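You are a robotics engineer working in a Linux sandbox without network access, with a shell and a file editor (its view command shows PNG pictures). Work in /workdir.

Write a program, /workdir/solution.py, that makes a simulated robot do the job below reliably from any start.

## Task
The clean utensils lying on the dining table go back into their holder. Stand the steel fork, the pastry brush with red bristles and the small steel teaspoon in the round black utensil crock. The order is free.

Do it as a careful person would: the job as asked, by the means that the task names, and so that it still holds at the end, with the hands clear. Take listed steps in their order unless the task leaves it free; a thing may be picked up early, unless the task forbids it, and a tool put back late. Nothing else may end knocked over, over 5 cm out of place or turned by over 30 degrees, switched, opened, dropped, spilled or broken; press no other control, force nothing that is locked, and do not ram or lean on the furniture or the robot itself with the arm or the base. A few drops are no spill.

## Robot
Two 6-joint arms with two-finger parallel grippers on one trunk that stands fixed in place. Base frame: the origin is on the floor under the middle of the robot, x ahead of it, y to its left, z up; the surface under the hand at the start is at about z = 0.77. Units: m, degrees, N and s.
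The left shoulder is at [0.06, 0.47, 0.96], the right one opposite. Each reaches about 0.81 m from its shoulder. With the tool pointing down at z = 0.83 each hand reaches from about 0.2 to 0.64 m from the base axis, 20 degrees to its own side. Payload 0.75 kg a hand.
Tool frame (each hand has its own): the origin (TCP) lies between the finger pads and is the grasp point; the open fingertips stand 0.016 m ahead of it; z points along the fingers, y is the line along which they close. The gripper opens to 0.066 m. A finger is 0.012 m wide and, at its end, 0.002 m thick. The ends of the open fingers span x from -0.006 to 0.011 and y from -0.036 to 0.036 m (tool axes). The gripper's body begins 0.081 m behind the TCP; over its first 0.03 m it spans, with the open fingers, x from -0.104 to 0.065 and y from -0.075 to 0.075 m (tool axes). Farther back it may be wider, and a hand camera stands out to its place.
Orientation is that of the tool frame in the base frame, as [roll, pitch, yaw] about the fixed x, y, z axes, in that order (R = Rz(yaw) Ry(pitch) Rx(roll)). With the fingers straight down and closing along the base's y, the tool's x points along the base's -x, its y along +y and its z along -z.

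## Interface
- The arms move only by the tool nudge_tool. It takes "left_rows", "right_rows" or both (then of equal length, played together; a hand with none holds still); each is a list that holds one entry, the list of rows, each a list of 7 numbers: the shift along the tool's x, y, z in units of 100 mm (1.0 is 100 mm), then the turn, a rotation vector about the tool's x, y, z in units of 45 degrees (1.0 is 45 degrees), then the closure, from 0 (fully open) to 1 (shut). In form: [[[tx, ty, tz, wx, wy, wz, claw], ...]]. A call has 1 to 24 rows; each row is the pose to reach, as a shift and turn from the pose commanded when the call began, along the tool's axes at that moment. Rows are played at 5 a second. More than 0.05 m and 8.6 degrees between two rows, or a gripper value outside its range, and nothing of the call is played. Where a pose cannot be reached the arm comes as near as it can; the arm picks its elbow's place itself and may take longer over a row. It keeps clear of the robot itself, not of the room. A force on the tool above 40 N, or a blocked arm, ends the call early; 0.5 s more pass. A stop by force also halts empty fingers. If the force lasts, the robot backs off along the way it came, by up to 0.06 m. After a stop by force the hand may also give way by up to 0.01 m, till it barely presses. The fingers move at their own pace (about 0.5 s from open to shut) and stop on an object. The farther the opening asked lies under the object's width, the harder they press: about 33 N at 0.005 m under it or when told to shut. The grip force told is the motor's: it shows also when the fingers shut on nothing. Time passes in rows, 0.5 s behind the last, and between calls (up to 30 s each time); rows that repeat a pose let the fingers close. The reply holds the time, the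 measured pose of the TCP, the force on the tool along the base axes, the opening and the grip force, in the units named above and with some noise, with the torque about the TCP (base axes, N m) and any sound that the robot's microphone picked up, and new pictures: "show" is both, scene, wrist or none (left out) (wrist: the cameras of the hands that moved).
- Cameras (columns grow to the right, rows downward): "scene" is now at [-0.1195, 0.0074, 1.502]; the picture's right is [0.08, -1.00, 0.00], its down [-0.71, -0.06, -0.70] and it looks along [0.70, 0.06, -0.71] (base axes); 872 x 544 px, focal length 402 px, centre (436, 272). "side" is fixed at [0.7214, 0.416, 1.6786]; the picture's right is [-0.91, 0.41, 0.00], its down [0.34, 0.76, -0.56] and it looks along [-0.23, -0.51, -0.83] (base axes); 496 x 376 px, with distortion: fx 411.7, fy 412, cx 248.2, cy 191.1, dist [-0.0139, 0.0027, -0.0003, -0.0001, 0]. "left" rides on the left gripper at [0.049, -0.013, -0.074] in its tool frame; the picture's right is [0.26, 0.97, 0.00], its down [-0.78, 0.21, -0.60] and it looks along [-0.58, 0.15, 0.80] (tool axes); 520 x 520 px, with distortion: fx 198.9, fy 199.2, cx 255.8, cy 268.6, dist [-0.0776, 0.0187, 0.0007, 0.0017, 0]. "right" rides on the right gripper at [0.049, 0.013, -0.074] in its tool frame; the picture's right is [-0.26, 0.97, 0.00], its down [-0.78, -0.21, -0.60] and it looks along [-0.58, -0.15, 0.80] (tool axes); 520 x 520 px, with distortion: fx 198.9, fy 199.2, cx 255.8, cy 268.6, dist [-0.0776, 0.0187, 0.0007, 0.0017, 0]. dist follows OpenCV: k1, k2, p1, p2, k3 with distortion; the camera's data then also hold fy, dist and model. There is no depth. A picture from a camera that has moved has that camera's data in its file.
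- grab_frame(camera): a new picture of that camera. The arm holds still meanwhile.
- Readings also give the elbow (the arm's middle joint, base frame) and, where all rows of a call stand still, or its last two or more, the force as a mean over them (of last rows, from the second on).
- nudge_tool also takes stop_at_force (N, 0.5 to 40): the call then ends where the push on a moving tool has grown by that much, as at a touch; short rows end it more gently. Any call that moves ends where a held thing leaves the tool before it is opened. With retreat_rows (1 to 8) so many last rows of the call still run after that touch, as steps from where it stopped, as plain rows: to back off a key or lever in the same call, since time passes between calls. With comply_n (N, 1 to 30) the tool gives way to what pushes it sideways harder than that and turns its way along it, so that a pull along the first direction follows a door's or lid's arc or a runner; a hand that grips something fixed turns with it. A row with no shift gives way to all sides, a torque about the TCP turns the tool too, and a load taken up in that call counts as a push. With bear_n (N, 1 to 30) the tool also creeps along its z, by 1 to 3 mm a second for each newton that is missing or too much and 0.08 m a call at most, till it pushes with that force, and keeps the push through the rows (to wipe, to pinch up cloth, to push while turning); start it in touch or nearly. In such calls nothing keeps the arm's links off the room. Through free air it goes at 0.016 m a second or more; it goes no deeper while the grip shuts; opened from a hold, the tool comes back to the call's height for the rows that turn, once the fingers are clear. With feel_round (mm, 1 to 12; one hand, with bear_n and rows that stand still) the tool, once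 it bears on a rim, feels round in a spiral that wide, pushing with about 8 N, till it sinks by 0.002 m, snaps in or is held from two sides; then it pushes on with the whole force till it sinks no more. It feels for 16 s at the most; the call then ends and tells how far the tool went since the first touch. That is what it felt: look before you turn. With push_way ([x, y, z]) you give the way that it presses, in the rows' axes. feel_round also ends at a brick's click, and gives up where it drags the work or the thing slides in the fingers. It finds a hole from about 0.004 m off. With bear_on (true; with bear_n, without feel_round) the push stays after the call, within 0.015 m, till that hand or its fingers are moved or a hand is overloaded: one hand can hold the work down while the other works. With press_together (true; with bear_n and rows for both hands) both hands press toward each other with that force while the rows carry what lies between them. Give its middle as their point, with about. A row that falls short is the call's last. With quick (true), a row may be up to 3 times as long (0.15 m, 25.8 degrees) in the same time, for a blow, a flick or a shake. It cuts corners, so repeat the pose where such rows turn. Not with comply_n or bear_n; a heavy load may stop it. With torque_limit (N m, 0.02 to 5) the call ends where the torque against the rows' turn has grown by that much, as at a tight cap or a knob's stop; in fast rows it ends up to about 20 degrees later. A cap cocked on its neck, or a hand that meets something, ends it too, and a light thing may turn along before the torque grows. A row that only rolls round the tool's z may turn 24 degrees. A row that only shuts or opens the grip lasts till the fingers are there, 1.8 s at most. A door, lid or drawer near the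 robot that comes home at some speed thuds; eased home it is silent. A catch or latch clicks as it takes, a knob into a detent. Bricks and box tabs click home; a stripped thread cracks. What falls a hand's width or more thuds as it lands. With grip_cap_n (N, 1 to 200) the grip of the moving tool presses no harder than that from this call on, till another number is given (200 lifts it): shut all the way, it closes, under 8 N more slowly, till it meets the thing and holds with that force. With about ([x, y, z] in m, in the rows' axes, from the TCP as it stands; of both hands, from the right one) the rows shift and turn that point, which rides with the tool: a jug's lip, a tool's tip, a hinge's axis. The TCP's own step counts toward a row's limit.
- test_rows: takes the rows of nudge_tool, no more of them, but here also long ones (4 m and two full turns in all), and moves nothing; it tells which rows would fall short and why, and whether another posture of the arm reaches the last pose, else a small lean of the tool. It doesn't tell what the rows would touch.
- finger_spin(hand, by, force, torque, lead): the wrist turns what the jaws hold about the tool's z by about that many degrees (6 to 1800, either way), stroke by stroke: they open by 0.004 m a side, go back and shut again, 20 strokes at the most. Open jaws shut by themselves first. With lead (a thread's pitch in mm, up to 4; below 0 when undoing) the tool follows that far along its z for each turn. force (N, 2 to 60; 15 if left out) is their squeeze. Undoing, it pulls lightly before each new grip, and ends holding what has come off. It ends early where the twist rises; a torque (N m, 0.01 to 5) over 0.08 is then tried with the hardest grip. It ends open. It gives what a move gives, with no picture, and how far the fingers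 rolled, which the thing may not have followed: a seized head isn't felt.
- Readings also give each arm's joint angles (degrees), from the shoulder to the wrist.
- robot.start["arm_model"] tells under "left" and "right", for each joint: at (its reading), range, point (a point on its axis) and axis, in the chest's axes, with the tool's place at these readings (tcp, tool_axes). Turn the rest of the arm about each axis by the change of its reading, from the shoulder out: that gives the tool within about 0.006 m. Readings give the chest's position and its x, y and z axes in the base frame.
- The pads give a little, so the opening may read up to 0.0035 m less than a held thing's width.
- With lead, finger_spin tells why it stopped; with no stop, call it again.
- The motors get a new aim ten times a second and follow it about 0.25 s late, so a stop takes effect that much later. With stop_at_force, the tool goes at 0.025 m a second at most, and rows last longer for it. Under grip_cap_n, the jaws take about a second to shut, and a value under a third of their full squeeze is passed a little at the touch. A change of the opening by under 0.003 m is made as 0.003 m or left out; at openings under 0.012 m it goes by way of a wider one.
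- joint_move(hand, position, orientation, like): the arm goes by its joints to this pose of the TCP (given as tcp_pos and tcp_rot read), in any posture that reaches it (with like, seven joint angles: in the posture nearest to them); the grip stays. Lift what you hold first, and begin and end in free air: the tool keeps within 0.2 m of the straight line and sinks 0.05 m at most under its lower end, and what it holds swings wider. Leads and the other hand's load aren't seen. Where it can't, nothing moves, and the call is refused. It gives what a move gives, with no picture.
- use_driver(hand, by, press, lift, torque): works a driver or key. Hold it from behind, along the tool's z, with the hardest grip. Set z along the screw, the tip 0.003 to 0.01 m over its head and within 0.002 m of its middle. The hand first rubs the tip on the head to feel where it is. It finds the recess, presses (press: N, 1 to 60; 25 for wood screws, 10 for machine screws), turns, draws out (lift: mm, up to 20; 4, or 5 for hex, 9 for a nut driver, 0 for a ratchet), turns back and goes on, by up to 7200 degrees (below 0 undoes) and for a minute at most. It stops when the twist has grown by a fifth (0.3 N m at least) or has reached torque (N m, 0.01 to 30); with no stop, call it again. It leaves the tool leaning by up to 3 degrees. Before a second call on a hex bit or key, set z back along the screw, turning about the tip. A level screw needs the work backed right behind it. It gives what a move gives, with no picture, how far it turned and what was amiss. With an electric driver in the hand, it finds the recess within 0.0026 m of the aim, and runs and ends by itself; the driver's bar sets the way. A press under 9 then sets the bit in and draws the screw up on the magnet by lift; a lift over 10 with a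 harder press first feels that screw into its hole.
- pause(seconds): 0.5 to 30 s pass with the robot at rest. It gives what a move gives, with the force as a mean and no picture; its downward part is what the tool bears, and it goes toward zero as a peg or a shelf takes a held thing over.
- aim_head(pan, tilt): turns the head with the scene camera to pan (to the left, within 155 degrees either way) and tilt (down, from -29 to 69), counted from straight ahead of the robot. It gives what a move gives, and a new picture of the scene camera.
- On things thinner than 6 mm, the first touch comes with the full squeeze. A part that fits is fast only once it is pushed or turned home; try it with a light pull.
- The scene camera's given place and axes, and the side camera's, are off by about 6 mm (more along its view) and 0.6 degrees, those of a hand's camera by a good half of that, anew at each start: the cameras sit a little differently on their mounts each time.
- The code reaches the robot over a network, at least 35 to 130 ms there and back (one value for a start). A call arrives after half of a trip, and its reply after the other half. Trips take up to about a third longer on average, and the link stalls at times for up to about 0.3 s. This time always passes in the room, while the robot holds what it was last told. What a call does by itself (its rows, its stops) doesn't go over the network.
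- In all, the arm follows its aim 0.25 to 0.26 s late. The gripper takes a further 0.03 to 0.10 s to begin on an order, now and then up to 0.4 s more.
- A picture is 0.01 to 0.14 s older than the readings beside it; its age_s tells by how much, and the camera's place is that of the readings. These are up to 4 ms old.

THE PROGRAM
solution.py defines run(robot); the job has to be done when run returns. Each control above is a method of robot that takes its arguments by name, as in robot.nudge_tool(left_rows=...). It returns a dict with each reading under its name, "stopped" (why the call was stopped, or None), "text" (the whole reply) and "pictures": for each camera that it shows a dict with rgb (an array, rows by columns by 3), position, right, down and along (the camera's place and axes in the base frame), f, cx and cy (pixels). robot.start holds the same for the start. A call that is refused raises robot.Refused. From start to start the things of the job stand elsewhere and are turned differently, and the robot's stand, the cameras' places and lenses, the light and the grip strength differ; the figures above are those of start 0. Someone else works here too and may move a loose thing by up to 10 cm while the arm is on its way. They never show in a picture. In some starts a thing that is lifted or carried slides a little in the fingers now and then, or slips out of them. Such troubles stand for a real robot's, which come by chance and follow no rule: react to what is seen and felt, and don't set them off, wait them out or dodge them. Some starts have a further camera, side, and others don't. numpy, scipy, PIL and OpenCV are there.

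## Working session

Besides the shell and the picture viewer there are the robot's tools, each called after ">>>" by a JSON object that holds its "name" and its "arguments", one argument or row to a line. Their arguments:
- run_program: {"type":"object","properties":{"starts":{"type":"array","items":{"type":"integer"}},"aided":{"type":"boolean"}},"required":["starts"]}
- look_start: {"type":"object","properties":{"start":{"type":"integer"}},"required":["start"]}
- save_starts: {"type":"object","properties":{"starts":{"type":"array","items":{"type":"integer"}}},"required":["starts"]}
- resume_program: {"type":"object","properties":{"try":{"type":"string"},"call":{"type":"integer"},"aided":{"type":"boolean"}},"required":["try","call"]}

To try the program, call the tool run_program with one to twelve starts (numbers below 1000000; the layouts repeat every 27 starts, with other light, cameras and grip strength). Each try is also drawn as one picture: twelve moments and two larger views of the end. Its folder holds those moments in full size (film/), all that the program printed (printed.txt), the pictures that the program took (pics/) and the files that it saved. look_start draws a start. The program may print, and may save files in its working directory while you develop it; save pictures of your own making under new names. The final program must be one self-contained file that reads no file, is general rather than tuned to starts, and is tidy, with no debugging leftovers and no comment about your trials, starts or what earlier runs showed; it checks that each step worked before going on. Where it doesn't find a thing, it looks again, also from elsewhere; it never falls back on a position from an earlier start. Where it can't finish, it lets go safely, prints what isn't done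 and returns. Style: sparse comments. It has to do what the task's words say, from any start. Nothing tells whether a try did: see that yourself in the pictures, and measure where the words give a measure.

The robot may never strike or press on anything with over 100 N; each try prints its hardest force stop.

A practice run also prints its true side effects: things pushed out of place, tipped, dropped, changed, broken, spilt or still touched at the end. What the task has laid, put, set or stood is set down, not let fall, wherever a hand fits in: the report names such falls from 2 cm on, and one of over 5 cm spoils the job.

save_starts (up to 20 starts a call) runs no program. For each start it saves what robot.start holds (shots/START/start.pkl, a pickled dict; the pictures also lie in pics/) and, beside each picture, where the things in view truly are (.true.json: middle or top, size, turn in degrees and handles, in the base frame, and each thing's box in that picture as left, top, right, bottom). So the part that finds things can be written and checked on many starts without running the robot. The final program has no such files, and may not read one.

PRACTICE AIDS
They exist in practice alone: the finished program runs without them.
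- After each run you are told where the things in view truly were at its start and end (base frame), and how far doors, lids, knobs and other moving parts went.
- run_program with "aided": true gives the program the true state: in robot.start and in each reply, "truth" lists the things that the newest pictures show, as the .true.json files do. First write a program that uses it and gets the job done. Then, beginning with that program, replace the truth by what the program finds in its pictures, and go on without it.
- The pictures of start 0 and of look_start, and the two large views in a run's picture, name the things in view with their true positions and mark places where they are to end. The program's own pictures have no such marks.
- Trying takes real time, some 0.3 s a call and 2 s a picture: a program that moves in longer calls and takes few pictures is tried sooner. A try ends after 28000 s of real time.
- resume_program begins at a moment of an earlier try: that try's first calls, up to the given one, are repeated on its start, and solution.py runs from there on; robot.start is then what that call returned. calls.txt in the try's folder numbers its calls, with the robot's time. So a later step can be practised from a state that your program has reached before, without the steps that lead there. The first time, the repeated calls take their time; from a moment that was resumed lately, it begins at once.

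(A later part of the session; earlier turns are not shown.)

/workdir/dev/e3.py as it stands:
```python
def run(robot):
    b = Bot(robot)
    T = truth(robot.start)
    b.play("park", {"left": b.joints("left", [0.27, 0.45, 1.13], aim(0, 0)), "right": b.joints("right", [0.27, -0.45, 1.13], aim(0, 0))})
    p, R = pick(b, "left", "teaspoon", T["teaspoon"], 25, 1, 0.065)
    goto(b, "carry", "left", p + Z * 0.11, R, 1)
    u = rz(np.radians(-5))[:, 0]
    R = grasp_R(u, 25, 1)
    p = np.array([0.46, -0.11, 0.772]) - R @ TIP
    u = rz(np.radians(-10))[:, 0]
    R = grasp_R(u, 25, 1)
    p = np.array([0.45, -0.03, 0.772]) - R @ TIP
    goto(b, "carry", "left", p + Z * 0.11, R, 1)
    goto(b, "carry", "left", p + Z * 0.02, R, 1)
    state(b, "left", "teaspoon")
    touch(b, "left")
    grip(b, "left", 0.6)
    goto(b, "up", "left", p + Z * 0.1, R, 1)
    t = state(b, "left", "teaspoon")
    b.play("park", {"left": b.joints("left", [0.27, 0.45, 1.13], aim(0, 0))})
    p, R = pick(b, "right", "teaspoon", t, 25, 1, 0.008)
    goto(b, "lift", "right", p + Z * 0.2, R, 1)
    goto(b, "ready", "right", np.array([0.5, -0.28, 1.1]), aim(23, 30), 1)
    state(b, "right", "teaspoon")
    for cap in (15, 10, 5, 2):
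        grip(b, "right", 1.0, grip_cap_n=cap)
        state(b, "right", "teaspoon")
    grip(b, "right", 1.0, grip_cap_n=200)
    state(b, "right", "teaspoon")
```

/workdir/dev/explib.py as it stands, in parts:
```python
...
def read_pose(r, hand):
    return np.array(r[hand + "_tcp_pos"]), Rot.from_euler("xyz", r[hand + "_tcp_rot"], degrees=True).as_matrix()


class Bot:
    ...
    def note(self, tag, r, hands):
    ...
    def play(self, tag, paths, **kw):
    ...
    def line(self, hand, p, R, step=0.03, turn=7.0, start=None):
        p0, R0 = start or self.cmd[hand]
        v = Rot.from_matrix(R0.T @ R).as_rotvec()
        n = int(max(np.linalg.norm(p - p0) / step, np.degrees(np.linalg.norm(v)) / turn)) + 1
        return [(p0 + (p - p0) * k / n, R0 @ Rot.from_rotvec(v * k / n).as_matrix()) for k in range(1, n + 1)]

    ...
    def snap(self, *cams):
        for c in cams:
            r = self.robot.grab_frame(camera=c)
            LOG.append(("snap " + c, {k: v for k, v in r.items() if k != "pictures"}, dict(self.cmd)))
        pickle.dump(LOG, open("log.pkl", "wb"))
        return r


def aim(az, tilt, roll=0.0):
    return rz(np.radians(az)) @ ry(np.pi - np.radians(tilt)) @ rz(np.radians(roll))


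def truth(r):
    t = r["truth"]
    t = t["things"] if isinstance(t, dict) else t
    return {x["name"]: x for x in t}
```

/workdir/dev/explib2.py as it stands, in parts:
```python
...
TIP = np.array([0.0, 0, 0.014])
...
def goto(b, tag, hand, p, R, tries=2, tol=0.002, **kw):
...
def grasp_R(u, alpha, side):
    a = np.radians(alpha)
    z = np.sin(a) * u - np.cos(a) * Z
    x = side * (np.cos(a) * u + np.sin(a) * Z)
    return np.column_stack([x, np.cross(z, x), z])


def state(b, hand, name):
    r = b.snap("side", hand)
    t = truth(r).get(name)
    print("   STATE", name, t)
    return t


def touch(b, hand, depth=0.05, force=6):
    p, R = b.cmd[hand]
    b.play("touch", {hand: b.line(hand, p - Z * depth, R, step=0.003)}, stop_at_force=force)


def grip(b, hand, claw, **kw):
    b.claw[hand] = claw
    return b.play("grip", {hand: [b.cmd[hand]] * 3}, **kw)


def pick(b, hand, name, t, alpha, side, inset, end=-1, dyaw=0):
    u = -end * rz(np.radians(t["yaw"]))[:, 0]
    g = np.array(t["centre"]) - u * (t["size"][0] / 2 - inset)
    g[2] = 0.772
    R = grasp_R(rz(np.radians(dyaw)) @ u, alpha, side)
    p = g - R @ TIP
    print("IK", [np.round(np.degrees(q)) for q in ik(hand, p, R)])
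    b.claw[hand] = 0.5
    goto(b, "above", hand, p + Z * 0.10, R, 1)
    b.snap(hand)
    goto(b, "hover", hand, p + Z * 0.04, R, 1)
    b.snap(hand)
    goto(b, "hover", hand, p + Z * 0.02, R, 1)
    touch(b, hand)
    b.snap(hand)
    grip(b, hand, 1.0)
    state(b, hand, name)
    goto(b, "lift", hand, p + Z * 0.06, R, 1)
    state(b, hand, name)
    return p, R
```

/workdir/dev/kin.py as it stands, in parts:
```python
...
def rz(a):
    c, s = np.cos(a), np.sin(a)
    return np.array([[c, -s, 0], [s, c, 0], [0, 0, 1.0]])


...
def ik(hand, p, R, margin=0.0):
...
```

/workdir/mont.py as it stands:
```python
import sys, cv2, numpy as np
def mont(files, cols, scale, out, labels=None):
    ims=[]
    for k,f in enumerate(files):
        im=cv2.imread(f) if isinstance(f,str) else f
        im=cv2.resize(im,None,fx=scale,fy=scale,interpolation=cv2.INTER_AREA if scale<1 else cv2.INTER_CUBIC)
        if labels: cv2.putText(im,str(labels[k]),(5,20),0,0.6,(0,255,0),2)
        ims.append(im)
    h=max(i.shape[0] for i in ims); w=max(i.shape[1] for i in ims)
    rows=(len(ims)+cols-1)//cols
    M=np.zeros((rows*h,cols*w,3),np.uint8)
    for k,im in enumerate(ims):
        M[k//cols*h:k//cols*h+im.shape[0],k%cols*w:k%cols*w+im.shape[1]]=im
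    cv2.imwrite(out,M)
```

```bash
cd /workdir; d=$(ls -d runs/* | tail -1); cut -c1-300 $d/printed.txt | tail -n +16; ls $d/pics | grep png | tr '\n' ' '
```

```text
   STATE teaspoon {'name': 'teaspoon', 'centre': [0.617, 0.299, 0.772], 'size': [0.13, 0.02, 0.005], 'yaw': -56.0, 'tilt': 0, 'foot_top_z': [0.77, 0.775]}
carry left t 17.5 p [0.6144 0.305  0.9065] err mm [ -3.3   0.2 -17.2] rot err [0.3 1.8 0. ] F [-2.2, -0.9, -8.2] T [-0.14, -0.33, 0.15] w 0.0 g 25.7 q [10.8, 35.9, 0.0, 69.8, 20.3, 56.8, 126.1]   
    off [ 0.7  1.1 11.8] dq [-0.1 -2.6 -3.3 -1.3  6.5  2.9] lag [ 0.03  1.54  0.4   0.05 -0.16 -0.13]
carry left t 23.0 p [0.5507 0.1136 0.9066] err mm [-0.3  0.9  6.5] rot err [ 0.1 -0.3  0.9] F [-19.7, 14.6, -2.2] T [-0.13, 0.09, 0.07] w 0.0 g 25.2 q [36.7, 43.0, 0.0, 55.0, -2.4, 64.2, -10.3]   
carry left t 28.0 p [ 0.4478 -0.0289  0.9025] err mm [3.5 1.6 5.5] rot err [ 0.4 -0.8  0.6] F [-8.8, 15.7, 1.1] T [0.05, 0.2, 0.09] w 0.0 g 26.1 q [58.4, 51.7, 0.0, 41.8, -21.5, 70.4, -127.7]   
    off [3.6 0.1 7.8] dq [  47.3   15.2  -26.1  -40.    12.2 -253.5] lag [-0.04  0.39 -1.38 -1.    1.13  0.26]
carry left t 29.8 p [ 0.4509 -0.0283  0.8083] err mm [ 3.8 -3.8  9.5] rot err [ 0.2 -1.1 -0.1] F [2.8, -6.0, 5.0] T [0.27, 0.25, 0.15] w 0.0 g 26.3 q [58.0, 57.3, 0.0, 49.0, -23.6, 58.2, -122.2]   
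    off [6.7 0.7 3.6] dq [ -0.3   5.    8.7  -0.4 -12.9   5.2] lag [ 0.16  0.47 -2.5  -0.88  1.57 -0.34]
   STATE teaspoon {'name': 'teaspoon', 'centre': [0.617, 0.299, 0.772], 'size': [0.13, 0.02, 0.005], 'yaw': -56.0, 'tilt': 0, 'foot_top_z': [0.77, 0.775]}
touch left t 32.3 p [ 0.4514 -0.0275  0.7909] err mm [ 4.3 -3.  42.1] rot err [ 0.1 -1.2 -0.1] F [-0.8, 2.5, 0.2] T [-0.25, -0.25, -0.14] w 0.0 g 26.1 q [58.0, 58.7, 0.0, 49.8, -24.2, 56.1, -121.1] 
   STOP stopped in row 8 (left hand): the force on the tool changed by as much as was asked; the commanded pose now lies on the row's line, as far along as the tool got 
grip left t 33.7 p [ 0.4509 -0.0279  0.7912] err mm [-0.5 -0.4  0.3] rot err [-0.1  0.1  0.2] F [-0.7, 1.4, -0.3] T [-0.13, -0.15, -0.1] w 0.026 g 0.0 q [58.0, 58.7, 0.0, 49.8, -24.0, 56.1, -121.2]   
up left t 35.9 p [ 0.4435 -0.0285  0.896 ] err mm [ -2.5   3.8 -22.6] rot err [1.7 1.2 0.1] F [-2.9, 4.9, -9.1] T [-0.27, -0.29, -0.07] w 0.026 g 0.1 q [58.0, 50.0, 0.0, 45.9, -19.2, 67.1, -127.0]   
    off [-0.7  0.5 11.3] dq [ 0.1 -7.2 -4.8  4.1 11.4 -5.6] lag [ 0.05  1.39  1.45 -0.08 -0.65  0.37]
   STATE teaspoon {'name': 'teaspoon', 'centre': [0.617, 0.299, 0.772], 'size': [0.13, 0.02, 0.005], 'yaw': -56.0, 'tilt': 0, 'foot_top_z': [0.77, 0.775]}
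park left t 41.6 p [0.3156 0.4307 1.1281] err mm [ 4.3 -0.2 -1.4] rot err [-0.9 -0.  -0.6] F [12.6, -3.2, 8.7] T [0.06, -0.42, -0.01] w 0.026 g 0.0 q [9.3, -18.9, 0.0, 96.5, -0.8, 100.6, -7.9]   
park left t 42.8 p [0.2723 0.4515 1.1298] err mm [ 2.3  1.5 -0.2] rot err [-1.1 -0.1 -0.4] F [11.7, -1.7, 7.9] T [0.05, -0.39, -0.02] w 0.026 g 0.2 q [3.9, -26.1, 0.0, 101.8, 1.2, 104.2, 3.7]   
IK []
Traceback (most recent call last):
  File "solution.py", line 232, in run
    p, R = pick(b, "right", "teaspoon", t, 25, 1, 0.008)
           ~~~~^^^^^^^^^^^^^^^^^^^^^^^^^^^^^^^^^^^^^^^^^
  File "solution.py", line 200, in pick
    goto(b, "above", hand, p + Z * 0.10, R, 1)
    ~~~~^^^^^^^^^^^^^^^^^^^^^^^^^^^^^^^^^^^^^^
  File "solution.py", line 156, in goto
    d = qt - q
        ~~~^~~
TypeError: unsupported operand type(s) for -: 'NoneType' and 'float'
000_left.png 000_right.png 000_scene.png 000_side.png 004_left.png 006_left.png 009_left.png 012_side.png 013_left.png 015_side.png 016_left.png 023_side.png 024_left.png 029_side.png 030_left.png 
```

```bash
cd /workdir; d=$(ls -d runs/* | tail -1); cut -c1-300 $d/printed.txt | head -n 15; python3 -c "
from mont import *
d='runs/006_start9/pics/'
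mont([d+f for f in ['004_left.png','006_left.png','009_left.png']]+['runs/005_start9/pics/'+f for f in ['010_left.png','013_left.png','016_left.png']],3,1.2,'tmp/m2.png')"
```

```text
park left t 2.9 p [0.273  0.4485 1.1277] err mm [ 3.  -1.5 -2.3] rot err [ 0.5  0.5 -0. ] F [12.0, 1.1, 7.1] T [-0.11, -0.34, -0.06] w 0.066 g 0.0 q [6.2, -25.5, 0.0, 101.8, -0.5, 104.3, 6.1]   
park right t 2.9 p [ 0.2707 -0.4507  1.1264] err mm [ 0.7 -0.7 -3.6] rot err [0.6 0.7 0.1] F [8.2, 1.3, 9.9] T [-0.13, 0.41, -0.07] w 0.066 g 0.0 q [4.6, -25.9, 0.0, 102.4, 0.7, 104.2, 4.6]   
IK [array([ 11.,  47.,  75.,  26.,  43., 118.])]
above left t 7.3 p [0.6132 0.3036 0.8827] err mm [-4.7  5.1 -4.9] rot err [ 1.1  0.8 -0.1] F [-21.1, 4.4, 1.0] T [0.19, 0.33, -0.21] w 0.0329 g 0.0 q [10.9, 37.7, 0.0, 71.2, 21.2, 54.7, 125.7]   
    off [-0.5 -0.3 -2. ] dq [  4.5  63.2 -31.   21.9 -49.  118.9] lag [-0.14 -0.17  0.99 -1.01  0.21  0.12]
hover left t 9.1 p [0.611  0.3076 0.8192] err mm [-0.8  1.4  0.5] rot err [ 0.7 -0.1 -0.3] F [5.8, -2.0, 5.5] T [0.11, 0.36, -0.15] w 0.0329 g 0.2 q [10.5, 42.6, 0.0, 75.1, 23.9, 46.9, 120.5]   
    off [-2.7  3.7 -5.5] dq [-0.2  4.9  2.8  2.7 -6.9 -4.7] lag [ 0.06 -0.18  0.14 -0.81 -0.05  0.13]
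hover left t 10.4 p [0.6156 0.3044 0.802 ] err mm [-2.7  5.4 -5.2] rot err [ 0.8  0.5 -0. ] F [-15.3, 3.4, 3.6] T [0.06, 0.25, -0.14] w 0.0329 g 0.2 q [10.8, 45.0, 0.0, 74.5, 25.0, 44.5, 118.9]   
    off [ 1.9  0.5 -2.7] dq [ 0.2  2.  -0.6  1.  -1.3 -0.9] lag [-0.24  0.25  0.54 -0.67 -0.2  -0.07]
touch left t 12.2 p [0.6147 0.3042 0.7904] err mm [-3.6  5.2 33.2] rot err [ 0.9  1.  -0.1] F [0.3, -1.3, -1.3] T [-0.02, -0.34, 0.16] w 0.0329 g 0.0 q [10.8, 46.3, 0.0, 74.3, 25.3, 44.0, 118.4] 
   STOP stopped in row 6 (left hand): the force on the tool changed by as much as was asked; the commanded pose now lies on the row's line, as far along as the tool got 
grip left t 13.7 p [0.6144 0.3045 0.7904] err mm [-0.3  0.3  0. ] rot err [ 0.1  0.2 -0. ] F [-9.5, 2.5, -1.1] T [-0.1, -0.32, 0.12] w 0.0 g 26.1 q [10.8, 46.3, 0.0, 74.3, 25.0, 44.2, 118.7]   
   STATE teaspoon {'name': 'teaspoon', 'centre': [0.617, 0.299, 0.772], 'size': [0.13, 0.02, 0.005], 'yaw': -56.0, 'tilt': 0, 'foot_top_z': [0.77, 0.775]}
lift left t 15.9 p [0.6153 0.3049 0.8567] err mm [ -4.9   0.8 -17. ] rot err [ 0.4  1.8 -0.1] F [-2.4, 0.6, -8.9] T [-0.13, -0.36, 0.11] w 0.0 g 26.2 q [10.8, 39.6, 0.0, 73.2, 22.3, 50.2, 122.7]   
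    off [ 1.6  1.  12. ] dq [-0.1 -5.5 -1.1 -2.   6.   3.6] lag [ 0.03  1.47  0.53  0.09 -0.23 -0.24]
```

View /workdir/tmp/m2.png

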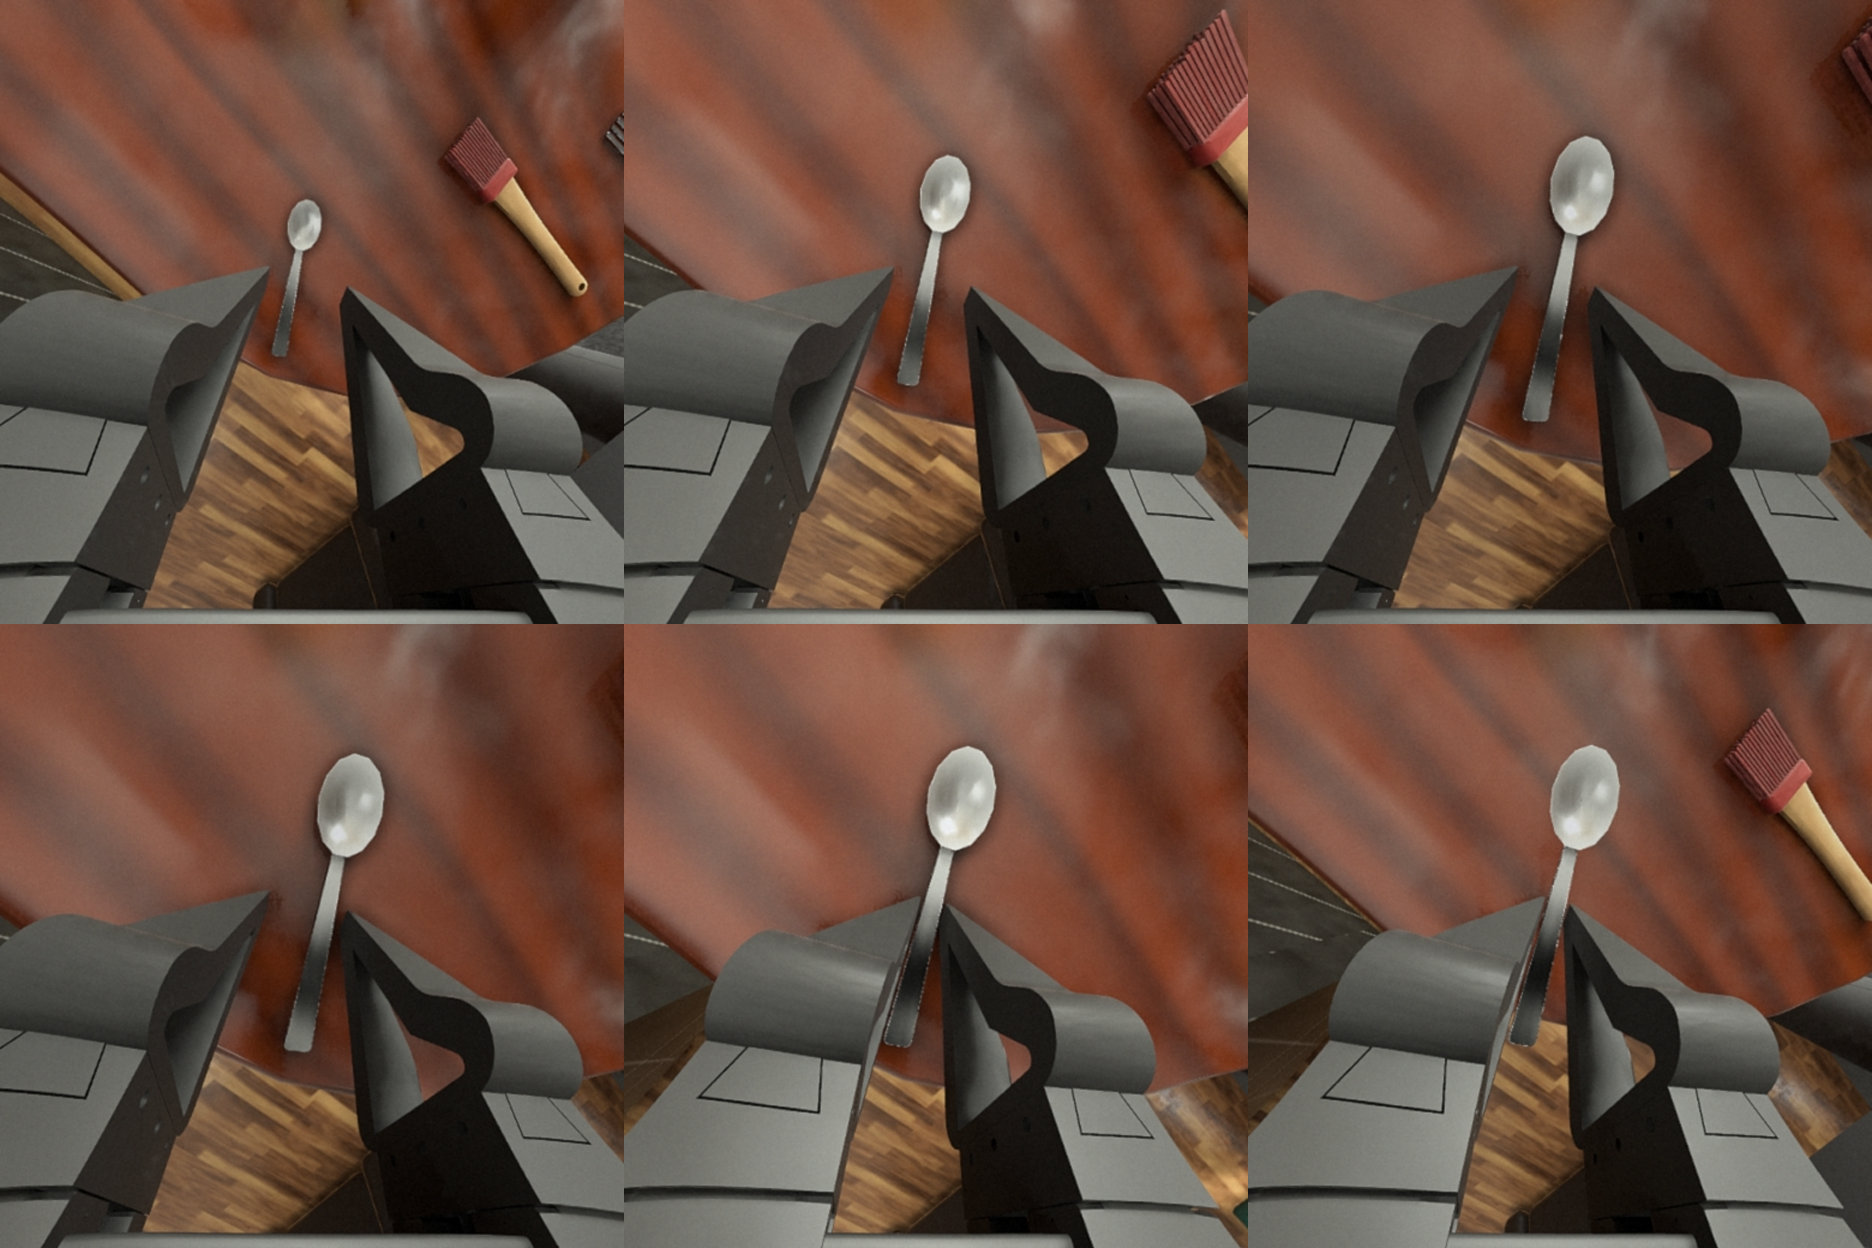

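```bash
cd /workdir; python3 - <<'E'
s=open('dev/explib2.py').read()
a=s.index('def touch'); b=s.index('def grip')
s=s[:a]+'''def touch(b, hand, mode=0):
    if mode == 1:
        p, R = b.cmd[hand]
        r = b.play("bear", {hand: [(p, R)] * 12}, bear_n=1.0, push_way=list(map(float, R.T @ -Z)))
        print(r["text"].split("head pan")[1])
        b.cmd[hand] = read_pose(r, hand)
        return
    z0 = read_pose(b.last, hand)[0][2]
    pm, Rm = read_pose(b.last, hand)
    drop = max(0.004, (pm + Rm @ TIP)[2] - 0.772)
    for k in range(14):
        p, R = b.cmd[hand]
        b.play("touch", {hand: b.line(hand, p - Z * drop, R, step=0.006)})
        z = read_pose(b.last, hand)[0][2]
        if z0 - z < 0.001 and k > 0:
            break
        z0, drop = z, 0.004
    p, R = read_pose(b.last, hand)
    b.play("ease", {hand: b.line(hand, p + Z * 0.002, R)})


'''+s[b:]
s=s.replace('end=-1, dyaw=0)','end=-1, dyaw=0, mode=0)').replace('    touch(b, hand)\n','    touch(b, hand, mode)\n')
open('dev/explib2.py','w').write(s)
s=open('dev/e3.py').read()
s=s.replace('t, 25, 1, 0.008)','t, 25, 1, 0.008, mode=1)').replace('[0.45, -0.03, 0.772]','[0.47, 0.01, 0.772]')
open('dev/e3.py','w').write(s)
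E
cat dev/kin.py dev/explib.py dev/explib2.py dev/e3.py > solution.py;  python3 -c "
from solution import *
for yaw in (-10,):
  for al in (25,):
    R=grasp_R(rz(np.radians(yaw))[:,0],al,1)
    print(yaw,al,[np.round(np.degrees(q)) for q in ik('left',np.array([0.47,0.01,0.772])-R@TIP,R)],[np.round(np.degrees(q)) for q in ik('right',np.array([0.41,0.02,0.972])-R@TIP,R)])"
```

```text
-10 25 [array([  54.,   53.,   62.,  -23.,   49., -123.])] [array([  63.,   56.,   17.,  -24.,   98., -113.])]
```

>>> {"name": "run_program", "arguments": {
  "starts": [9],
  "aided": true
}}

```text
start 9: the program crashed; ended at 62 s after 46 calls; force stops 0; side effects: island teaspoon is still touched; picture: runs/007_start9/film.png
truly, at the start (base frame, m): teaspoon middle [0.617, 0.299, 0.772], turned -56.0 degrees; utensil crock middle [0.696, -0.192, 0.855], turned -139.0 degrees; pastry brush middle [0.505, 0.102, 0.776], turned 8.0 degrees; fork middle [0.43, -0.036, 0.772], turned 16.0 degrees
truly, at the end (base frame, m): teaspoon middle [0.477, 0.024, 0.829], turned -13.0 degrees; utensil crock middle [0.696, -0.192, 0.855], turned -139.0 degrees; pastry brush middle [0.505, 0.102, 0.776], turned 8.0 degrees; fork middle [0.43, -0.036, 0.772], turned 16.0 degrees; mustard bottle middle [0.77, 0.048, 0.812], turned 180.0 degrees
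0, 23.8, -24.6, 86.1, -105.9]   
above right t 51.7 p [0.4177 0.0421 0.8893] err mm [0.8 0.5 1.6] rot err [ 0.3  0.3 -0.4] F [-3.0, -6.5, 2.4] T [-0.3, 0.33, -0.17] w 0.0329 g 0.0 q [62.7, 62.1, 0.0, 23.9, -24.6, 85.9, -105.9]   
    off [2.2 5.  4.6] dq [  58.4   87.5  -76.6  -24.9  -18.1 -109.4] lag [-0.13  0.85 -1.87  0.3   0.87 -0.16]
hover right t 53.5 p [0.4176 0.0372 0.8209] err mm [-0.2  3.   2.6] rot err [0.3 0.1 0.2] F [-7.2, -12.9, 3.0] T [-0.12, 0.07, -0.04] w 0.0329 g 0.0 q [62.3, 63.3, 0.0, 34.2, -24.7, 76.5, -100.8]   
    off [ 2.1  0.1 -3.8] dq [-0.2  0.5 11.  -0.1 -9.2  5. ] lag [ 0.07  0.6  -1.68  0.2   0.64 -0.46]
hover right t 54.6 p [0.4152 0.0376 0.8011] err mm [1.1 0.6 1.9] rot err [-0.1  0.3 -0.2] F [-12.8, -27.7, 3.4] T [-0.01, 0.14, 0.0] w 0.0329 g 0.0 q [62.7, 65.1, 0.0, 34.6, -25.4, 75.1, -100.0]   
    off [-0.3  0.5 -3.6] dq [ 0.2  0.6  1.8 -0.3 -2.   0.9] lag [-0.13  1.01 -2.38  0.41  1.49 -0.74]
bear right t 57.7 p [0.4155 0.0388 0.7894] err mm [ 1.4  1.8 -9.8] rot err [ 0.1  0.2 -0.2] F [-4.5, -9.3, 4.4] T [-0.33, 0.24, -0.2] w 0.0329 g 0.1 q [62.7, 66.2, 0.0, 34.7, -25.6, 73.8, -99.3]   
, tilt: [9.1, 50.2]
grip right t 59.2 p [0.4161 0.0396 0.7876] err mm [ 0.6  0.8 -1.8] rot err [ 0.1 -0.6  0.6] F [12.1, 25.8, 4.2] T [-0.37, 0.24, -0.23] w 0.0109 g 33.2 q [62.9, 66.1, 0.0, 35.4, -26.3, 72.8, -99.1]   
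   STATE teaspoon {'name': 'teaspoon', 'centre': [0.478, 0.026, 0.772], 'size': [0.13, 0.02, 0.005], 'yaw': -13.0, 'tilt': 0, 'foot_top_z': [0.77, 0.775]}
lift right t 61.3 p [0.4155 0.0379 0.8456] err mm [ -3.3  -3.8 -32.9] rot err [-2.2  0.9  0.4] F [-2.4, -2.3, -8.1] T [0.31, -0.26, 0.17] w 0.0109 g 32.9 q [62.4, 60.5, 0.0, 35.1, -24.0, 77.5, -102.1]   
    off [0.  0.8 0.9] dq [-0.4 -4.6 -2.3  1.8  6.5 -3. ] lag [ 0.17  1.93  2.53 -0.31 -2.04  0.64]
   STATE teaspoon {'name': 'teaspoon', 'centre': [0.477, 0.024, 0.829], 'size': [0.13, 0.02, 0.005], 'yaw': -13.0, 'tilt': 1, 'foot_top_z': [0.826, 0.833]}
Traceback (most recent call last):
  File "solution.py", line 249, in run
    goto(b, "lift", "right", p + Z * 0.2, R, 1)
    ~~~~^^^^^^^^^^^^^^^^^^^^^^^^^^^^^^^^^^^^^^^
  File "solution.py", line 156, in goto
    d = qt - q
        ~~~^~~
TypeError: unsupported operand type(s) for -: 'NoneType' and 'float'
```

```bash
cd /workdir; d=$(ls -d runs/* | tail -1); cut -c1-260 $d/printed.txt | tail -n +8; ls $d/pics | grep png | tr '\n' ' '
```

```text
hover left t 10.4 p [0.6158 0.3073 0.8009] err mm [-4.3  2.4 -6.3] rot err [ 0.9  1.  -0.3] F [-17.6, 2.8, 3.6] T [0.07, 0.36, -0.19] w 0.0329 g 0.2 q [10.5, 45.2, 0.0, 74.2, 24.7, 45.1, 119.3]   
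    off [ 2.1  3.4 -3.8] dq [ 0.1  2.  -0.6  1.1 -1.3 -1. ] lag [ 0.06  0.45  0.24 -0.97  0.4   0.33]
touch left t 11.6 p [0.6174 0.308  0.7879] err mm [-2.7  3.1 -3.1] rot err [ 0.8  0.7 -0.3] F [-11.9, 1.4, 4.9] T [0.09, 0.32, -0.15] w 0.0329 g 0.1 q [10.4, 46.7, 0.0, 74.1, 25.5, 43.6, 118.1]   
touch left t 12.4 p [0.6173 0.3078 0.7849] err mm [-2.8  2.9 -2.1] rot err [ 0.8  0.7 -0.2] F [-15.5, 2.6, 6.9] T [0.11, 0.36, -0.12] w 0.0329 g 0.0 q [10.3, 47.0, 0.0, 74.1, 25.7, 43.3, 117.9]   
touch left t 13.3 p [0.6181 0.3082 0.7844] err mm [-2.   3.3  1.4] rot err [ 0.7  0.5 -0.3] F [-16.2, 2.6, 10.6] T [0.1, 0.36, -0.1] w 0.0325 g 0.0 q [10.3, 47.1, 0.0, 74.1, 26.0, 43.1, 117.6]   
ease left t 14.1 p [0.6179 0.3082 0.7846] err mm [-0.2  0.  -1.8] rot err [ 0.3  0.1 -0.4] F [-14.5, 0.1, 3.6] T [-0.18, -0.35, 0.18] w 0.0329 g 0.1 q [10.4, 47.1, 0.0, 73.9, 25.5, 43.3, 117.7]   
grip left t 15.6 p [0.6186 0.31   0.7845] err mm [ 0.5  1.8 -1.9] rot err [ 0.4  0.1 -0.1] F [0.8, -1.0, 4.9] T [-0.01, 0.09, -0.11] w 0.0109 g 33.4 q [10.2, 47.1, 0.0, 73.9, 25.4, 43.4, 117.8]   
   STATE teaspoon {'name': 'teaspoon', 'centre': [0.626, 0.304, 0.772], 'size': [0.13, 0.02, 0.005], 'yaw': -58.0, 'tilt': 0, 'foot_top_z': [0.77, 0.775]}
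lift left t 17.8 p [0.6138 0.3079 0.8423] err mm [ -5.6   6.4 -31.4] rot err [ 1.4  3.2 -0. ] F [-2.0, 1.3, -8.5] T [-0.06, -0.25, 0.13] w 0.0109 g 32.8 q [10.7, 41.2, 0.0, 72.6, 21.3, 50.8, 123.1]   
    off [ 0.1  4.  -2.4] dq [ 0.5 -6.3 -0.7 -2.4  6.8  4.5] lag [-0.34  3.07 -0.07 -0.91  0.37  0.16]
   STATE teaspoon {'name': 'teaspoon', 'centre': [0.62, 0.302, 0.83], 'size': [0.13, 0.02, 0.005], 'yaw': -58.0, 'tilt': 1, 'foot_top_z': [0.827, 0.833]}
carry left t 19.5 p [0.6127 0.3053 0.8932] err mm [ -4.2   3.  -30.5] rot err [1.2 3.  0. ] F [-3.3, 1.0, -10.0] T [-0.1, -0.36, 0.14] w 0.0109 g 33.2 q [11.0, 37.1, 0.0, 69.8, 19.6, 56.9, 126.3]   
    off [-1.   1.4 -1.5] dq [ 0.  -4.2 -2.7 -0.3  5.9  2.5] lag [-0.04  2.74  0.4  -0.65 -0.06  0.07]
carry left t 24.9 p [0.5516 0.1426 0.8917] err mm [-1.1  5.6 -7.8] rot err [1.  0.7 0.5] F [-17.7, 13.5, -1.0] T [-0.09, 0.08, 0.05] w 0.0109 g 33.3 q [34.3, 40.4, 0.0, 62.5, -2.3, 60.2, -12.0]   
carry left t 29.9 p [0.4657 0.0151 0.8868] err mm [  1.1   5.9 -10. ] rot err [1.1 0.4 0.5] F [1.7, -2.3, 3.4] T [0.19, 0.31, 0.18] w 0.0109 g 32.9 q [54.1, 45.3, 0.0, 56.4, -20.7, 62.3, -129.6]   
    off [ 1.5  4.1 -7.9] dq [  43.2    7.5  -13.7  -39.     5.3 -255.6] lag [-0.36  0.55  0.84 -0.46 -0.17  0.31]
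carry left t 31.8 p [0.4612 0.016  0.7933] err mm [-0.2  4.5 -5.4] rot err [ 0.9 -0.1 -0.3] F [3.0, -5.3, 5.1] T [0.28, 0.24, 0.2] w 0.0109 g 33.2 q [54.4, 51.5, 0.0, 63.3, -23.8, 49.8, -123.6]   
    off [ -3.    5.  -11.4] dq [  0.1   5.8   5.1  -1.6 -11.3   5.4] lag [-0.06  0.19  0.83 -0.75 -0.38  0.02]
   STATE teaspoon {'name': 'teaspoon', 'centre': [0.475, 0.024, 0.777], 'size': [0.13, 0.02, 0.005], 'yaw': -12.0, 'tilt': 3, 'foot_top_z': [0.772, 0.782]}
touch left t 33.0 p [0.4619 0.0157 0.789 ] err mm [ 0.5  4.2 -1.1] rot err [ 0.9 -0.4  0. ] F [-13.9, 19.3, 10.2] T [-0.15, 0.1, -0.05] w 0.0109 g 33.2 q [54.4, 52.1, 0.0, 63.2, -24.4, 49.4, -122.7]   
touch left t 33.9 p [0.4623 0.0154 0.789 ] err mm [0.9 3.9 2.9] rot err [ 0.9 -0.5  0.1] F [-13.3, 17.3, 12.6] T [0.31, 0.35, 0.15] w 0.0109 g 32.4 q [54.5, 52.1, 0.0, 63.1, -24.6, 49.3, -122.5]   
ease left t 34.7 p [0.4632 0.0156 0.7893] err mm [ 0.9  0.2 -1.7] rot err [ 0.2 -0.3 -0.2] F [-1.1, 0.5, 6.1] T [-0.4, 0.03, -0.09] w 0.0109 g 33.3 q [54.5, 52.2, 0.0, 63.0, -25.1, 49.4, -122.4]   
grip left t 36.1 p [0.4646 0.0192 0.7896] err mm [ 2.3  3.8 -1.4] rot err [ 0.9 -0.4 -0.1] F [-1.0, 1.7, 10.1] T [-0.12, 0.15, 0.01] w 0.026 g 0.1 q [54.3, 52.1, 0.0, 63.0, -25.4, 50.0, -122.7]   
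up left t 38.4 p [0.4617 0.0106 0.8795] err mm [ -0.7   6.3 -37.3] rot err [3.7 1.7 0.1] F [-2.2, 3.8, -9.5] T [-0.28, -0.27, -0.15] w 0.0267 g 0.1 q [54.4, 46.0, 0.0, 56.4, -19.7, 61.6, -129.4]   
    off [-2.5 -0.4 -5.2] dq [-0.1 -7.  -5.9  5.7 10.8 -6. ] lag [-0.06  3.69 -0.14 -0.79  0.54 -0.06]
   STATE teaspoon {'name': 'teaspoon', 'centre': [0.477, 0.024, 0.772], 'size': [0.13, 0.02, 0.005], 'yaw': -12.0, 'tilt': 0, 'foot_top_z': [0.77, 0.775]}
park left t 44.0 p [0.312  0.4314 1.1225] err mm [ 3.6 -1.7 -4. ] rot err [ 1.1  0.4 -0.7] F [12.0, -3.4, 7.6] T [0.03, -0.39, -0.03] w 0.0267 g 0.1 q [10.8, -19.4, 0.0, 98.0, -2.7, 100.3, -6.3]   
park left t 45.3 p [0.2732 0.4487 1.1291] err mm [ 3.2 -1.3 -0.9] rot err [ 0.8  0.4 -0.4] F [11.4, -1.3, 8.1] T [0.08, -0.42, -0.03] w 0.0267 g 0.0 q [6.4, -25.5, 0.0, 101.5, -0.8, 104.4, 5.8]   
IK [array([ 63.,  66.,  37., -25.,  72., -99.])]
above right t 50.9 p [0.4175 0.0416 0.8893] err mm [ 0.6 -0.   1.6] rot err [ 0.2  0.3 -0.5] F [-8.5, -16.1, 1.1] T [-0.29, 0.29, -0.2] w 0.0329 g 0.1 q [62.7, 62.1, 0.0, 23.8, -24.6, 86.1, -105.9]   
above right t 51.7 p [0.4177 0.0421 0.8893] err mm [0.8 0.5 1.6] rot err [ 0.3  0.3 -0.4] F [-3.0, -6.5, 2.4] T [-0.3, 0.33, -0.17] w 0.0329 g 0.0 q [62.7, 62.1, 0.0, 23.9, -24.6, 85.9, -105.9]   
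    off [2.2 5.  4.6] dq [  58.4   87.5  -76.6  -24.9  -18.1 -109.4] lag [-0.13  0.85 -1.87  0.3   0.87 -0.16]
hover right t 53.5 p [0.4176 0.0372 0.8209] err mm [-0.2  3.   2.6] rot err [0.3 0.1 0.2] F [-7.2, -12.9, 3.0] T [-0.12, 0.07, -0.04] w 0.0329 g 0.0 q [62.3, 63.3, 0.0, 34.2, -24.7, 76.5, -100.8]   
    off [ 2.1  0.1 -3.8] dq [-0.2  0.5 11.  -0.1 -9.2  5. ] lag [ 0.07  0.6  -1.68  0.2   0.64 -0.46]
hover right t 54.6 p [0.4152 0.0376 0.8011] err mm [1.1 0.6 1.9] rot err [-0.1  0.3 -0.2] F [-12.8, -27.7, 3.4] T [-0.01, 0.14, 0.0] w 0.0329 g 0.0 q [62.7, 65.1, 0.0, 34.6, -25.4, 75.1, -100.0]   
    off [-0.3  0.5 -3.6] dq [ 0.2  0.6  1.8 -0.3 -2.   0.9] lag [-0.13  1.01 -2.38  0.41  1.49 -0.74]
bear right t 57.7 p [0.4155 0.0388 0.7894] err mm [ 1.4  1.8 -9.8] rot err [ 0.1  0.2 -0.2] F [-4.5, -9.3, 4.4] T [-0.33, 0.24, -0.2] w 0.0329 g 0.1 q [62.7, 66.2, 0.0, 34.7, -25.6, 73.8, -99.3]   
, tilt: [9.1, 50.2]
grip right t 59.2 p [0.4161 0.0396 0.7876] err mm [ 0.6  0.8 -1.8] rot err [ 0.1 -0.6  0.6] F [12.1, 25.8, 4.2] T [-0.37, 0.24, -0.23] w 0.0109 g 33.2 q [62.9, 66.1, 0.0, 35.4, -26.3, 72.8, -99.1]   
   STATE teaspoon {'name': 'teaspoon', 'centre': [0.478, 0.026, 0.772], 'size': [0.13, 0.02, 0.005], 'yaw': -13.0, 'tilt': 0, 'foot_top_z': [0.77, 0.775]}
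lift right t 61.3 p [0.4155 0.0379 0.8456] err mm [ -3.3  -3.8 -32.9] rot err [-2.2  0.9  0.4] F [-2.4, -2.3, -8.1] T [0.31, -0.26, 0.17] w 0.0109 g 32.9 q [62.4, 60.5, 0.0, 35.1, -24.0, 77.5, -102.1]   
    off [0.  0.8 0.9] dq [-0.4 -4.6 -2.3  1.8  6.5 -3. ] lag [ 0.17  1.93  2.53 -0.31 -2.04  0.64]
   STATE teaspoon {'name': 'teaspoon', 'centre': [0.477, 0.024, 0.829], 'size': [0.13, 0.02, 0.005], 'yaw': -13.0, 'tilt': 1, 'foot_top_z': [0.826, 0.833]}
Traceback (most recent call last):
  File "solution.py", line 249, in run
    goto(b, "lift", "right", p + Z * 0.2, R, 1)
    ~~~~^^^^^^^^^^^^^^^^^^^^^^^^^^^^^^^^^^^^^^^
  File "solution.py", line 156, in goto
    d = qt - q
        ~~~^~~
TypeError: unsupported operand type(s) for -: 'NoneType' and 'float'
000_left.png 000_right.png 000_scene.png 000_side.png 004_left.png 006_left.png 013_left.png 015_side.png 016_left.png 019_side.png 020_left.png 027_side.png 028_left.png 035_side.png 036_left.png 043_right.png 045_right.png 049_right.png 051_side.png 052_right.png 054_side.png 055_right.png 
```

```bash
cd /workdir; tail -5 runs/007_start9/calls.txt; cat > dev/e4.py <<'E'
def run(robot):
    b = Bot(robot)
    b.claw["right"] = 1.0
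    p, R = b.cmd["right"]
    goto(b, "ready", "right", np.array([0.40, -0.08, 0.98]), R, 1)
    goto(b, "ready", "right", np.array([0.45, -0.30, 1.1]), aim(23, 30), 1)
    state(b, "right", "teaspoon")
    for cap in (15, 10, 5, 2):
        grip(b, "right", 1.0, grip_cap_n=cap)
        state(b, "right", "teaspoon")
    grip(b, "right", 1.0, grip_cap_n=200)
    state(b, "right", "teaspoon")
E
cat dev/kin.py dev/explib.py dev/explib2.py dev/e4.py > solution.py
```

```text
42 59.3 s grab_frame
43 59.4 s grab_frame
44 61.3 s nudge_tool
45 61.4 s grab_frame
46 61.5 s grab_frame
```

>>> {"name": "resume_program", "arguments": {
  "try": "runs/007_start9",
  "call": 44,
  "aided": true
}}

```text
start 9: the program ran to its end; ended at 76 s after 19 calls; force stops 0; side effects: island teaspoon is still touched; picture: runs/008_start9/film.png
truly, at the start (base frame, m): teaspoon middle [0.617, 0.299, 0.772], turned -56.0 degrees; utensil crock middle [0.696, -0.192, 0.855], turned -139.0 degrees; pastry brush middle [0.505, 0.102, 0.776], turned 8.0 degrees; fork middle [0.43, -0.036, 0.772], turned 16.0 degrees
truly, at the end (base frame, m): teaspoon middle [0.444, -0.304, 1.047], turned 171.0 degrees; utensil crock middle [0.696, -0.192, 0.855], turned -139.0 degrees; pastry brush middle [0.505, 0.102, 0.776], turned 8.0 degrees; fork middle [0.43, -0.036, 0.772], turned 16.0 degrees
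rr mm [-1.6  1.1 10. ] rot err [ 0.7  0.1 -0.2] F [12.8, 19.1, 4.0] T [-0.34, 0.31, -0.17] w 0.0109 g 32.7 q [57.3, 22.4, 0.0, 72.9, -22.5, 73.1, -106.3]   
    off [-3.1 -1.  26.1] dq [ -4.9 -35.2  38.    0.2  -4.5  -3.4] lag [ 0.11 -0.41 -1.15  0.48  0.98 -0.22]
ready right t 68.6 p [ 0.4446 -0.3092  1.1171] err mm [-0.9 -7.5  8.5] rot err [2.3 0.1 0.2] F [13.0, 7.1, 7.7] T [-0.29, 0.42, 0.1] w 0.0109 g 33.3 q [21.0, -9.3, 0.0, 95.5, 4.1, 61.4, -1.6]   
    off [-5.4 -9.2 17.1] dq [-33.6 -28.9  22.   22.1 -11.5 107.1] lag [-2.42 -0.91 -0.38  3.71  0.66 -3.02]
   STATE teaspoon {'name': 'teaspoon', 'centre': [0.422, -0.312, 1.056], 'size': [0.13, 0.02, 0.005], 'yaw': -167.0, 'tilt': 58, 'foot_top_z': [0.999, 1.113]}
grip right t 70.0 p [ 0.4447 -0.3095  1.1169] err mm [-0.8 -7.8  8.3] rot err [2.3 0.1 0. ] F [13.0, 4.9, 6.4] T [-0.11, 0.46, 0.1] w 0.0109 g 16.8 q [21.0, -9.3, 0.0, 95.6, 4.0, 61.3, -1.4]   
   STATE teaspoon {'name': 'teaspoon', 'centre': [0.423, -0.312, 1.056], 'size': [0.13, 0.02, 0.005], 'yaw': -167.0, 'tilt': 58, 'foot_top_z': [0.998, 1.113]}
grip right t 71.5 p [ 0.4446 -0.3096  1.1168] err mm [-0.9 -7.9  8.2] rot err [2.3 0.1 0. ] F [12.6, 4.8, 6.8] T [-0.26, 0.35, -0.02] w 0.0112 g 11.0 q [20.9, -9.3, 0.0, 95.7, 4.0, 61.2, -1.4]   
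   STATE teaspoon {'name': 'teaspoon', 'centre': [0.427, -0.31, 1.053], 'size': [0.13, 0.02, 0.005], 'yaw': -169.0, 'tilt': 63, 'foot_top_z': [0.993, 1.113]}
grip right t 73.0 p [ 0.4446 -0.3097  1.1167] err mm [-0.9 -8.   8.1] rot err [ 2.3 -0.   0. ] F [12.5, 4.6, 7.4] T [-0.22, 0.37, -0.01] w 0.0115 g 7.5 q [20.9, -9.4, 0.0, 95.7, 4.0, 61.1, -1.4]   
   STATE teaspoon {'name': 'teaspoon', 'centre': [0.434, -0.307, 1.05], 'size': [0.13, 0.02, 0.005], 'yaw': -174.0, 'tilt': 72, 'foot_top_z': [0.986, 1.113]}
grip right t 74.4 p [ 0.4447 -0.3096  1.1166] err mm [-0.8 -7.9  8. ] rot err [ 2.3 -0.   0. ] F [7.9, 4.3, 4.1] T [-0.16, 0.13, 0.01] w 0.0115 g 4.6 q [20.9, -9.4, 0.0, 95.8, 4.1, 61.1, -1.4]   
   STATE teaspoon {'name': 'teaspoon', 'centre': [0.444, -0.303, 1.047], 'size': [0.13, 0.02, 0.005], 'yaw': 171.0, 'tilt': 82, 'foot_top_z': [0.982, 1.112]}
grip right t 75.9 p [ 0.4446 -0.3097  1.1166] err mm [-0.9 -8.   8. ] rot err [ 2.3 -0.   0. ] F [9.1, 4.0, 2.4] T [-0.14, 0.15, -0.01] w 0.0109 g 32.2 q [20.9, -9.4, 0.0, 95.8, 4.1, 61.1, -1.4]   
   STATE teaspoon {'name': 'teaspoon', 'centre': [0.444, -0.304, 1.047], 'size': [0.13, 0.02, 0.005], 'yaw': 171.0, 'tilt': 82, 'foot_top_z': [0.982, 1.112]}
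```

```bash
cd /workdir; d=$(ls -d runs/* | tail -1); echo $d; grep -v '^grip\|^ready' $d/printed.txt | cut -c1-260;  grep '^grip' $d/printed.txt | grep -o ' w .* q'; ls $d/pics | grep png | tr '\n' ' '; tail -5 $d/calls.txt
```

```text
runs/008_start9
    off [-3.1 -1.  26.1] dq [ -4.9 -35.2  38.    0.2  -4.5  -3.4] lag [ 0.11 -0.41 -1.15  0.48  0.98 -0.22]
    off [-5.4 -9.2 17.1] dq [-33.6 -28.9  22.   22.1 -11.5 107.1] lag [-2.42 -0.91 -0.38  3.71  0.66 -3.02]
   STATE teaspoon {'name': 'teaspoon', 'centre': [0.422, -0.312, 1.056], 'size': [0.13, 0.02, 0.005], 'yaw': -167.0, 'tilt': 58, 'foot_top_z': [0.999, 1.113]}
   STATE teaspoon {'name': 'teaspoon', 'centre': [0.423, -0.312, 1.056], 'size': [0.13, 0.02, 0.005], 'yaw': -167.0, 'tilt': 58, 'foot_top_z': [0.998, 1.113]}
   STATE teaspoon {'name': 'teaspoon', 'centre': [0.427, -0.31, 1.053], 'size': [0.13, 0.02, 0.005], 'yaw': -169.0, 'tilt': 63, 'foot_top_z': [0.993, 1.113]}
   STATE teaspoon {'name': 'teaspoon', 'centre': [0.434, -0.307, 1.05], 'size': [0.13, 0.02, 0.005], 'yaw': -174.0, 'tilt': 72, 'foot_top_z': [0.986, 1.113]}
   STATE teaspoon {'name': 'teaspoon', 'centre': [0.444, -0.303, 1.047], 'size': [0.13, 0.02, 0.005], 'yaw': 171.0, 'tilt': 82, 'foot_top_z': [0.982, 1.112]}
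   STATE teaspoon {'name': 'teaspoon', 'centre': [0.444, -0.304, 1.047], 'size': [0.13, 0.02, 0.005], 'yaw': 171.0, 'tilt': 82, 'foot_top_z': [0.982, 1.112]}
 w 0.0109 g 16.8 q
 w 0.0112 g 11.0 q
 w 0.0115 g 7.5 q
 w 0.0115 g 4.6 q
 w 0.0109 g 32.2 q
059_side.png 060_right.png 062_side.png 063_right.png 065_side.png 066_right.png 068_side.png 069_right.png 072_side.png 073_right.png 075_side.png 076_right.png 59 74.6 s grab_frame
60 74.7 s grab_frame
61 75.9 s nudge_tool
62 76.0 s grab_frame
63 76.1 s grab_frame
```

```bash
cd /workdir; cat > dev/e5.py <<'E'
def run(robot):
    b = Bot(robot)
    b.claw["right"] = 1.0
    c = np.array(truth(robot.start)["utensil crock"]["centre"])
    az = np.degrees(np.arctan2(c[1] + 0.47, c[0] - 0.06))
    u = rz(np.radians(az))[:, 0]
    p, R = np.array([0.45, -0.30, 1.1]), aim(az, 47)
    r = robot.joint_move(hand="right", position=list(p), orientation=list(Rot.from_matrix(R).as_euler("xyz", degrees=True)))
    b.cmd["right"] = (p, R)
    b.note("jm", r, ["right"])
    grip(b, "right", 1.0, grip_cap_n=2)
    grip(b, "right", 1.0, grip_cap_n=200)
    state(b, "right", "teaspoon")
    def at(e, z, th):
        R = aim(az, th)
        p = c + e * u
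        p[2] = z
        return p - R @ TIP, R
    goto(b, "over", "right", *at(-0.04, 1.09, 60), 1)
    state(b, "right", "teaspoon")
    goto(b, "in", "right", *at(-0.015, 1.0, 48), 1)
    state(b, "right", "teaspoon")
    goto(b, "in", "right", *at(0.0, 0.95, 41), 1)
    goto(b, "in", "right", *at(0.0, 0.923, 40), 2)
    state(b, "right", "teaspoon")
    b.snap("scene")
    grip(b, "right", 0.7)
    state(b, "right", "teaspoon")
    goto(b, "out", "right", *at(-0.03, 1.0, 48), 1)
    robot.pause(seconds=10)
    goto(b, "out", "right", *at(-0.1, 1.1, 30), 1)
    state(b, "right", "teaspoon")
E
cat dev/kin.py dev/explib.py dev/explib2.py dev/e5.py > solution.py
```

```text
(no output)
```

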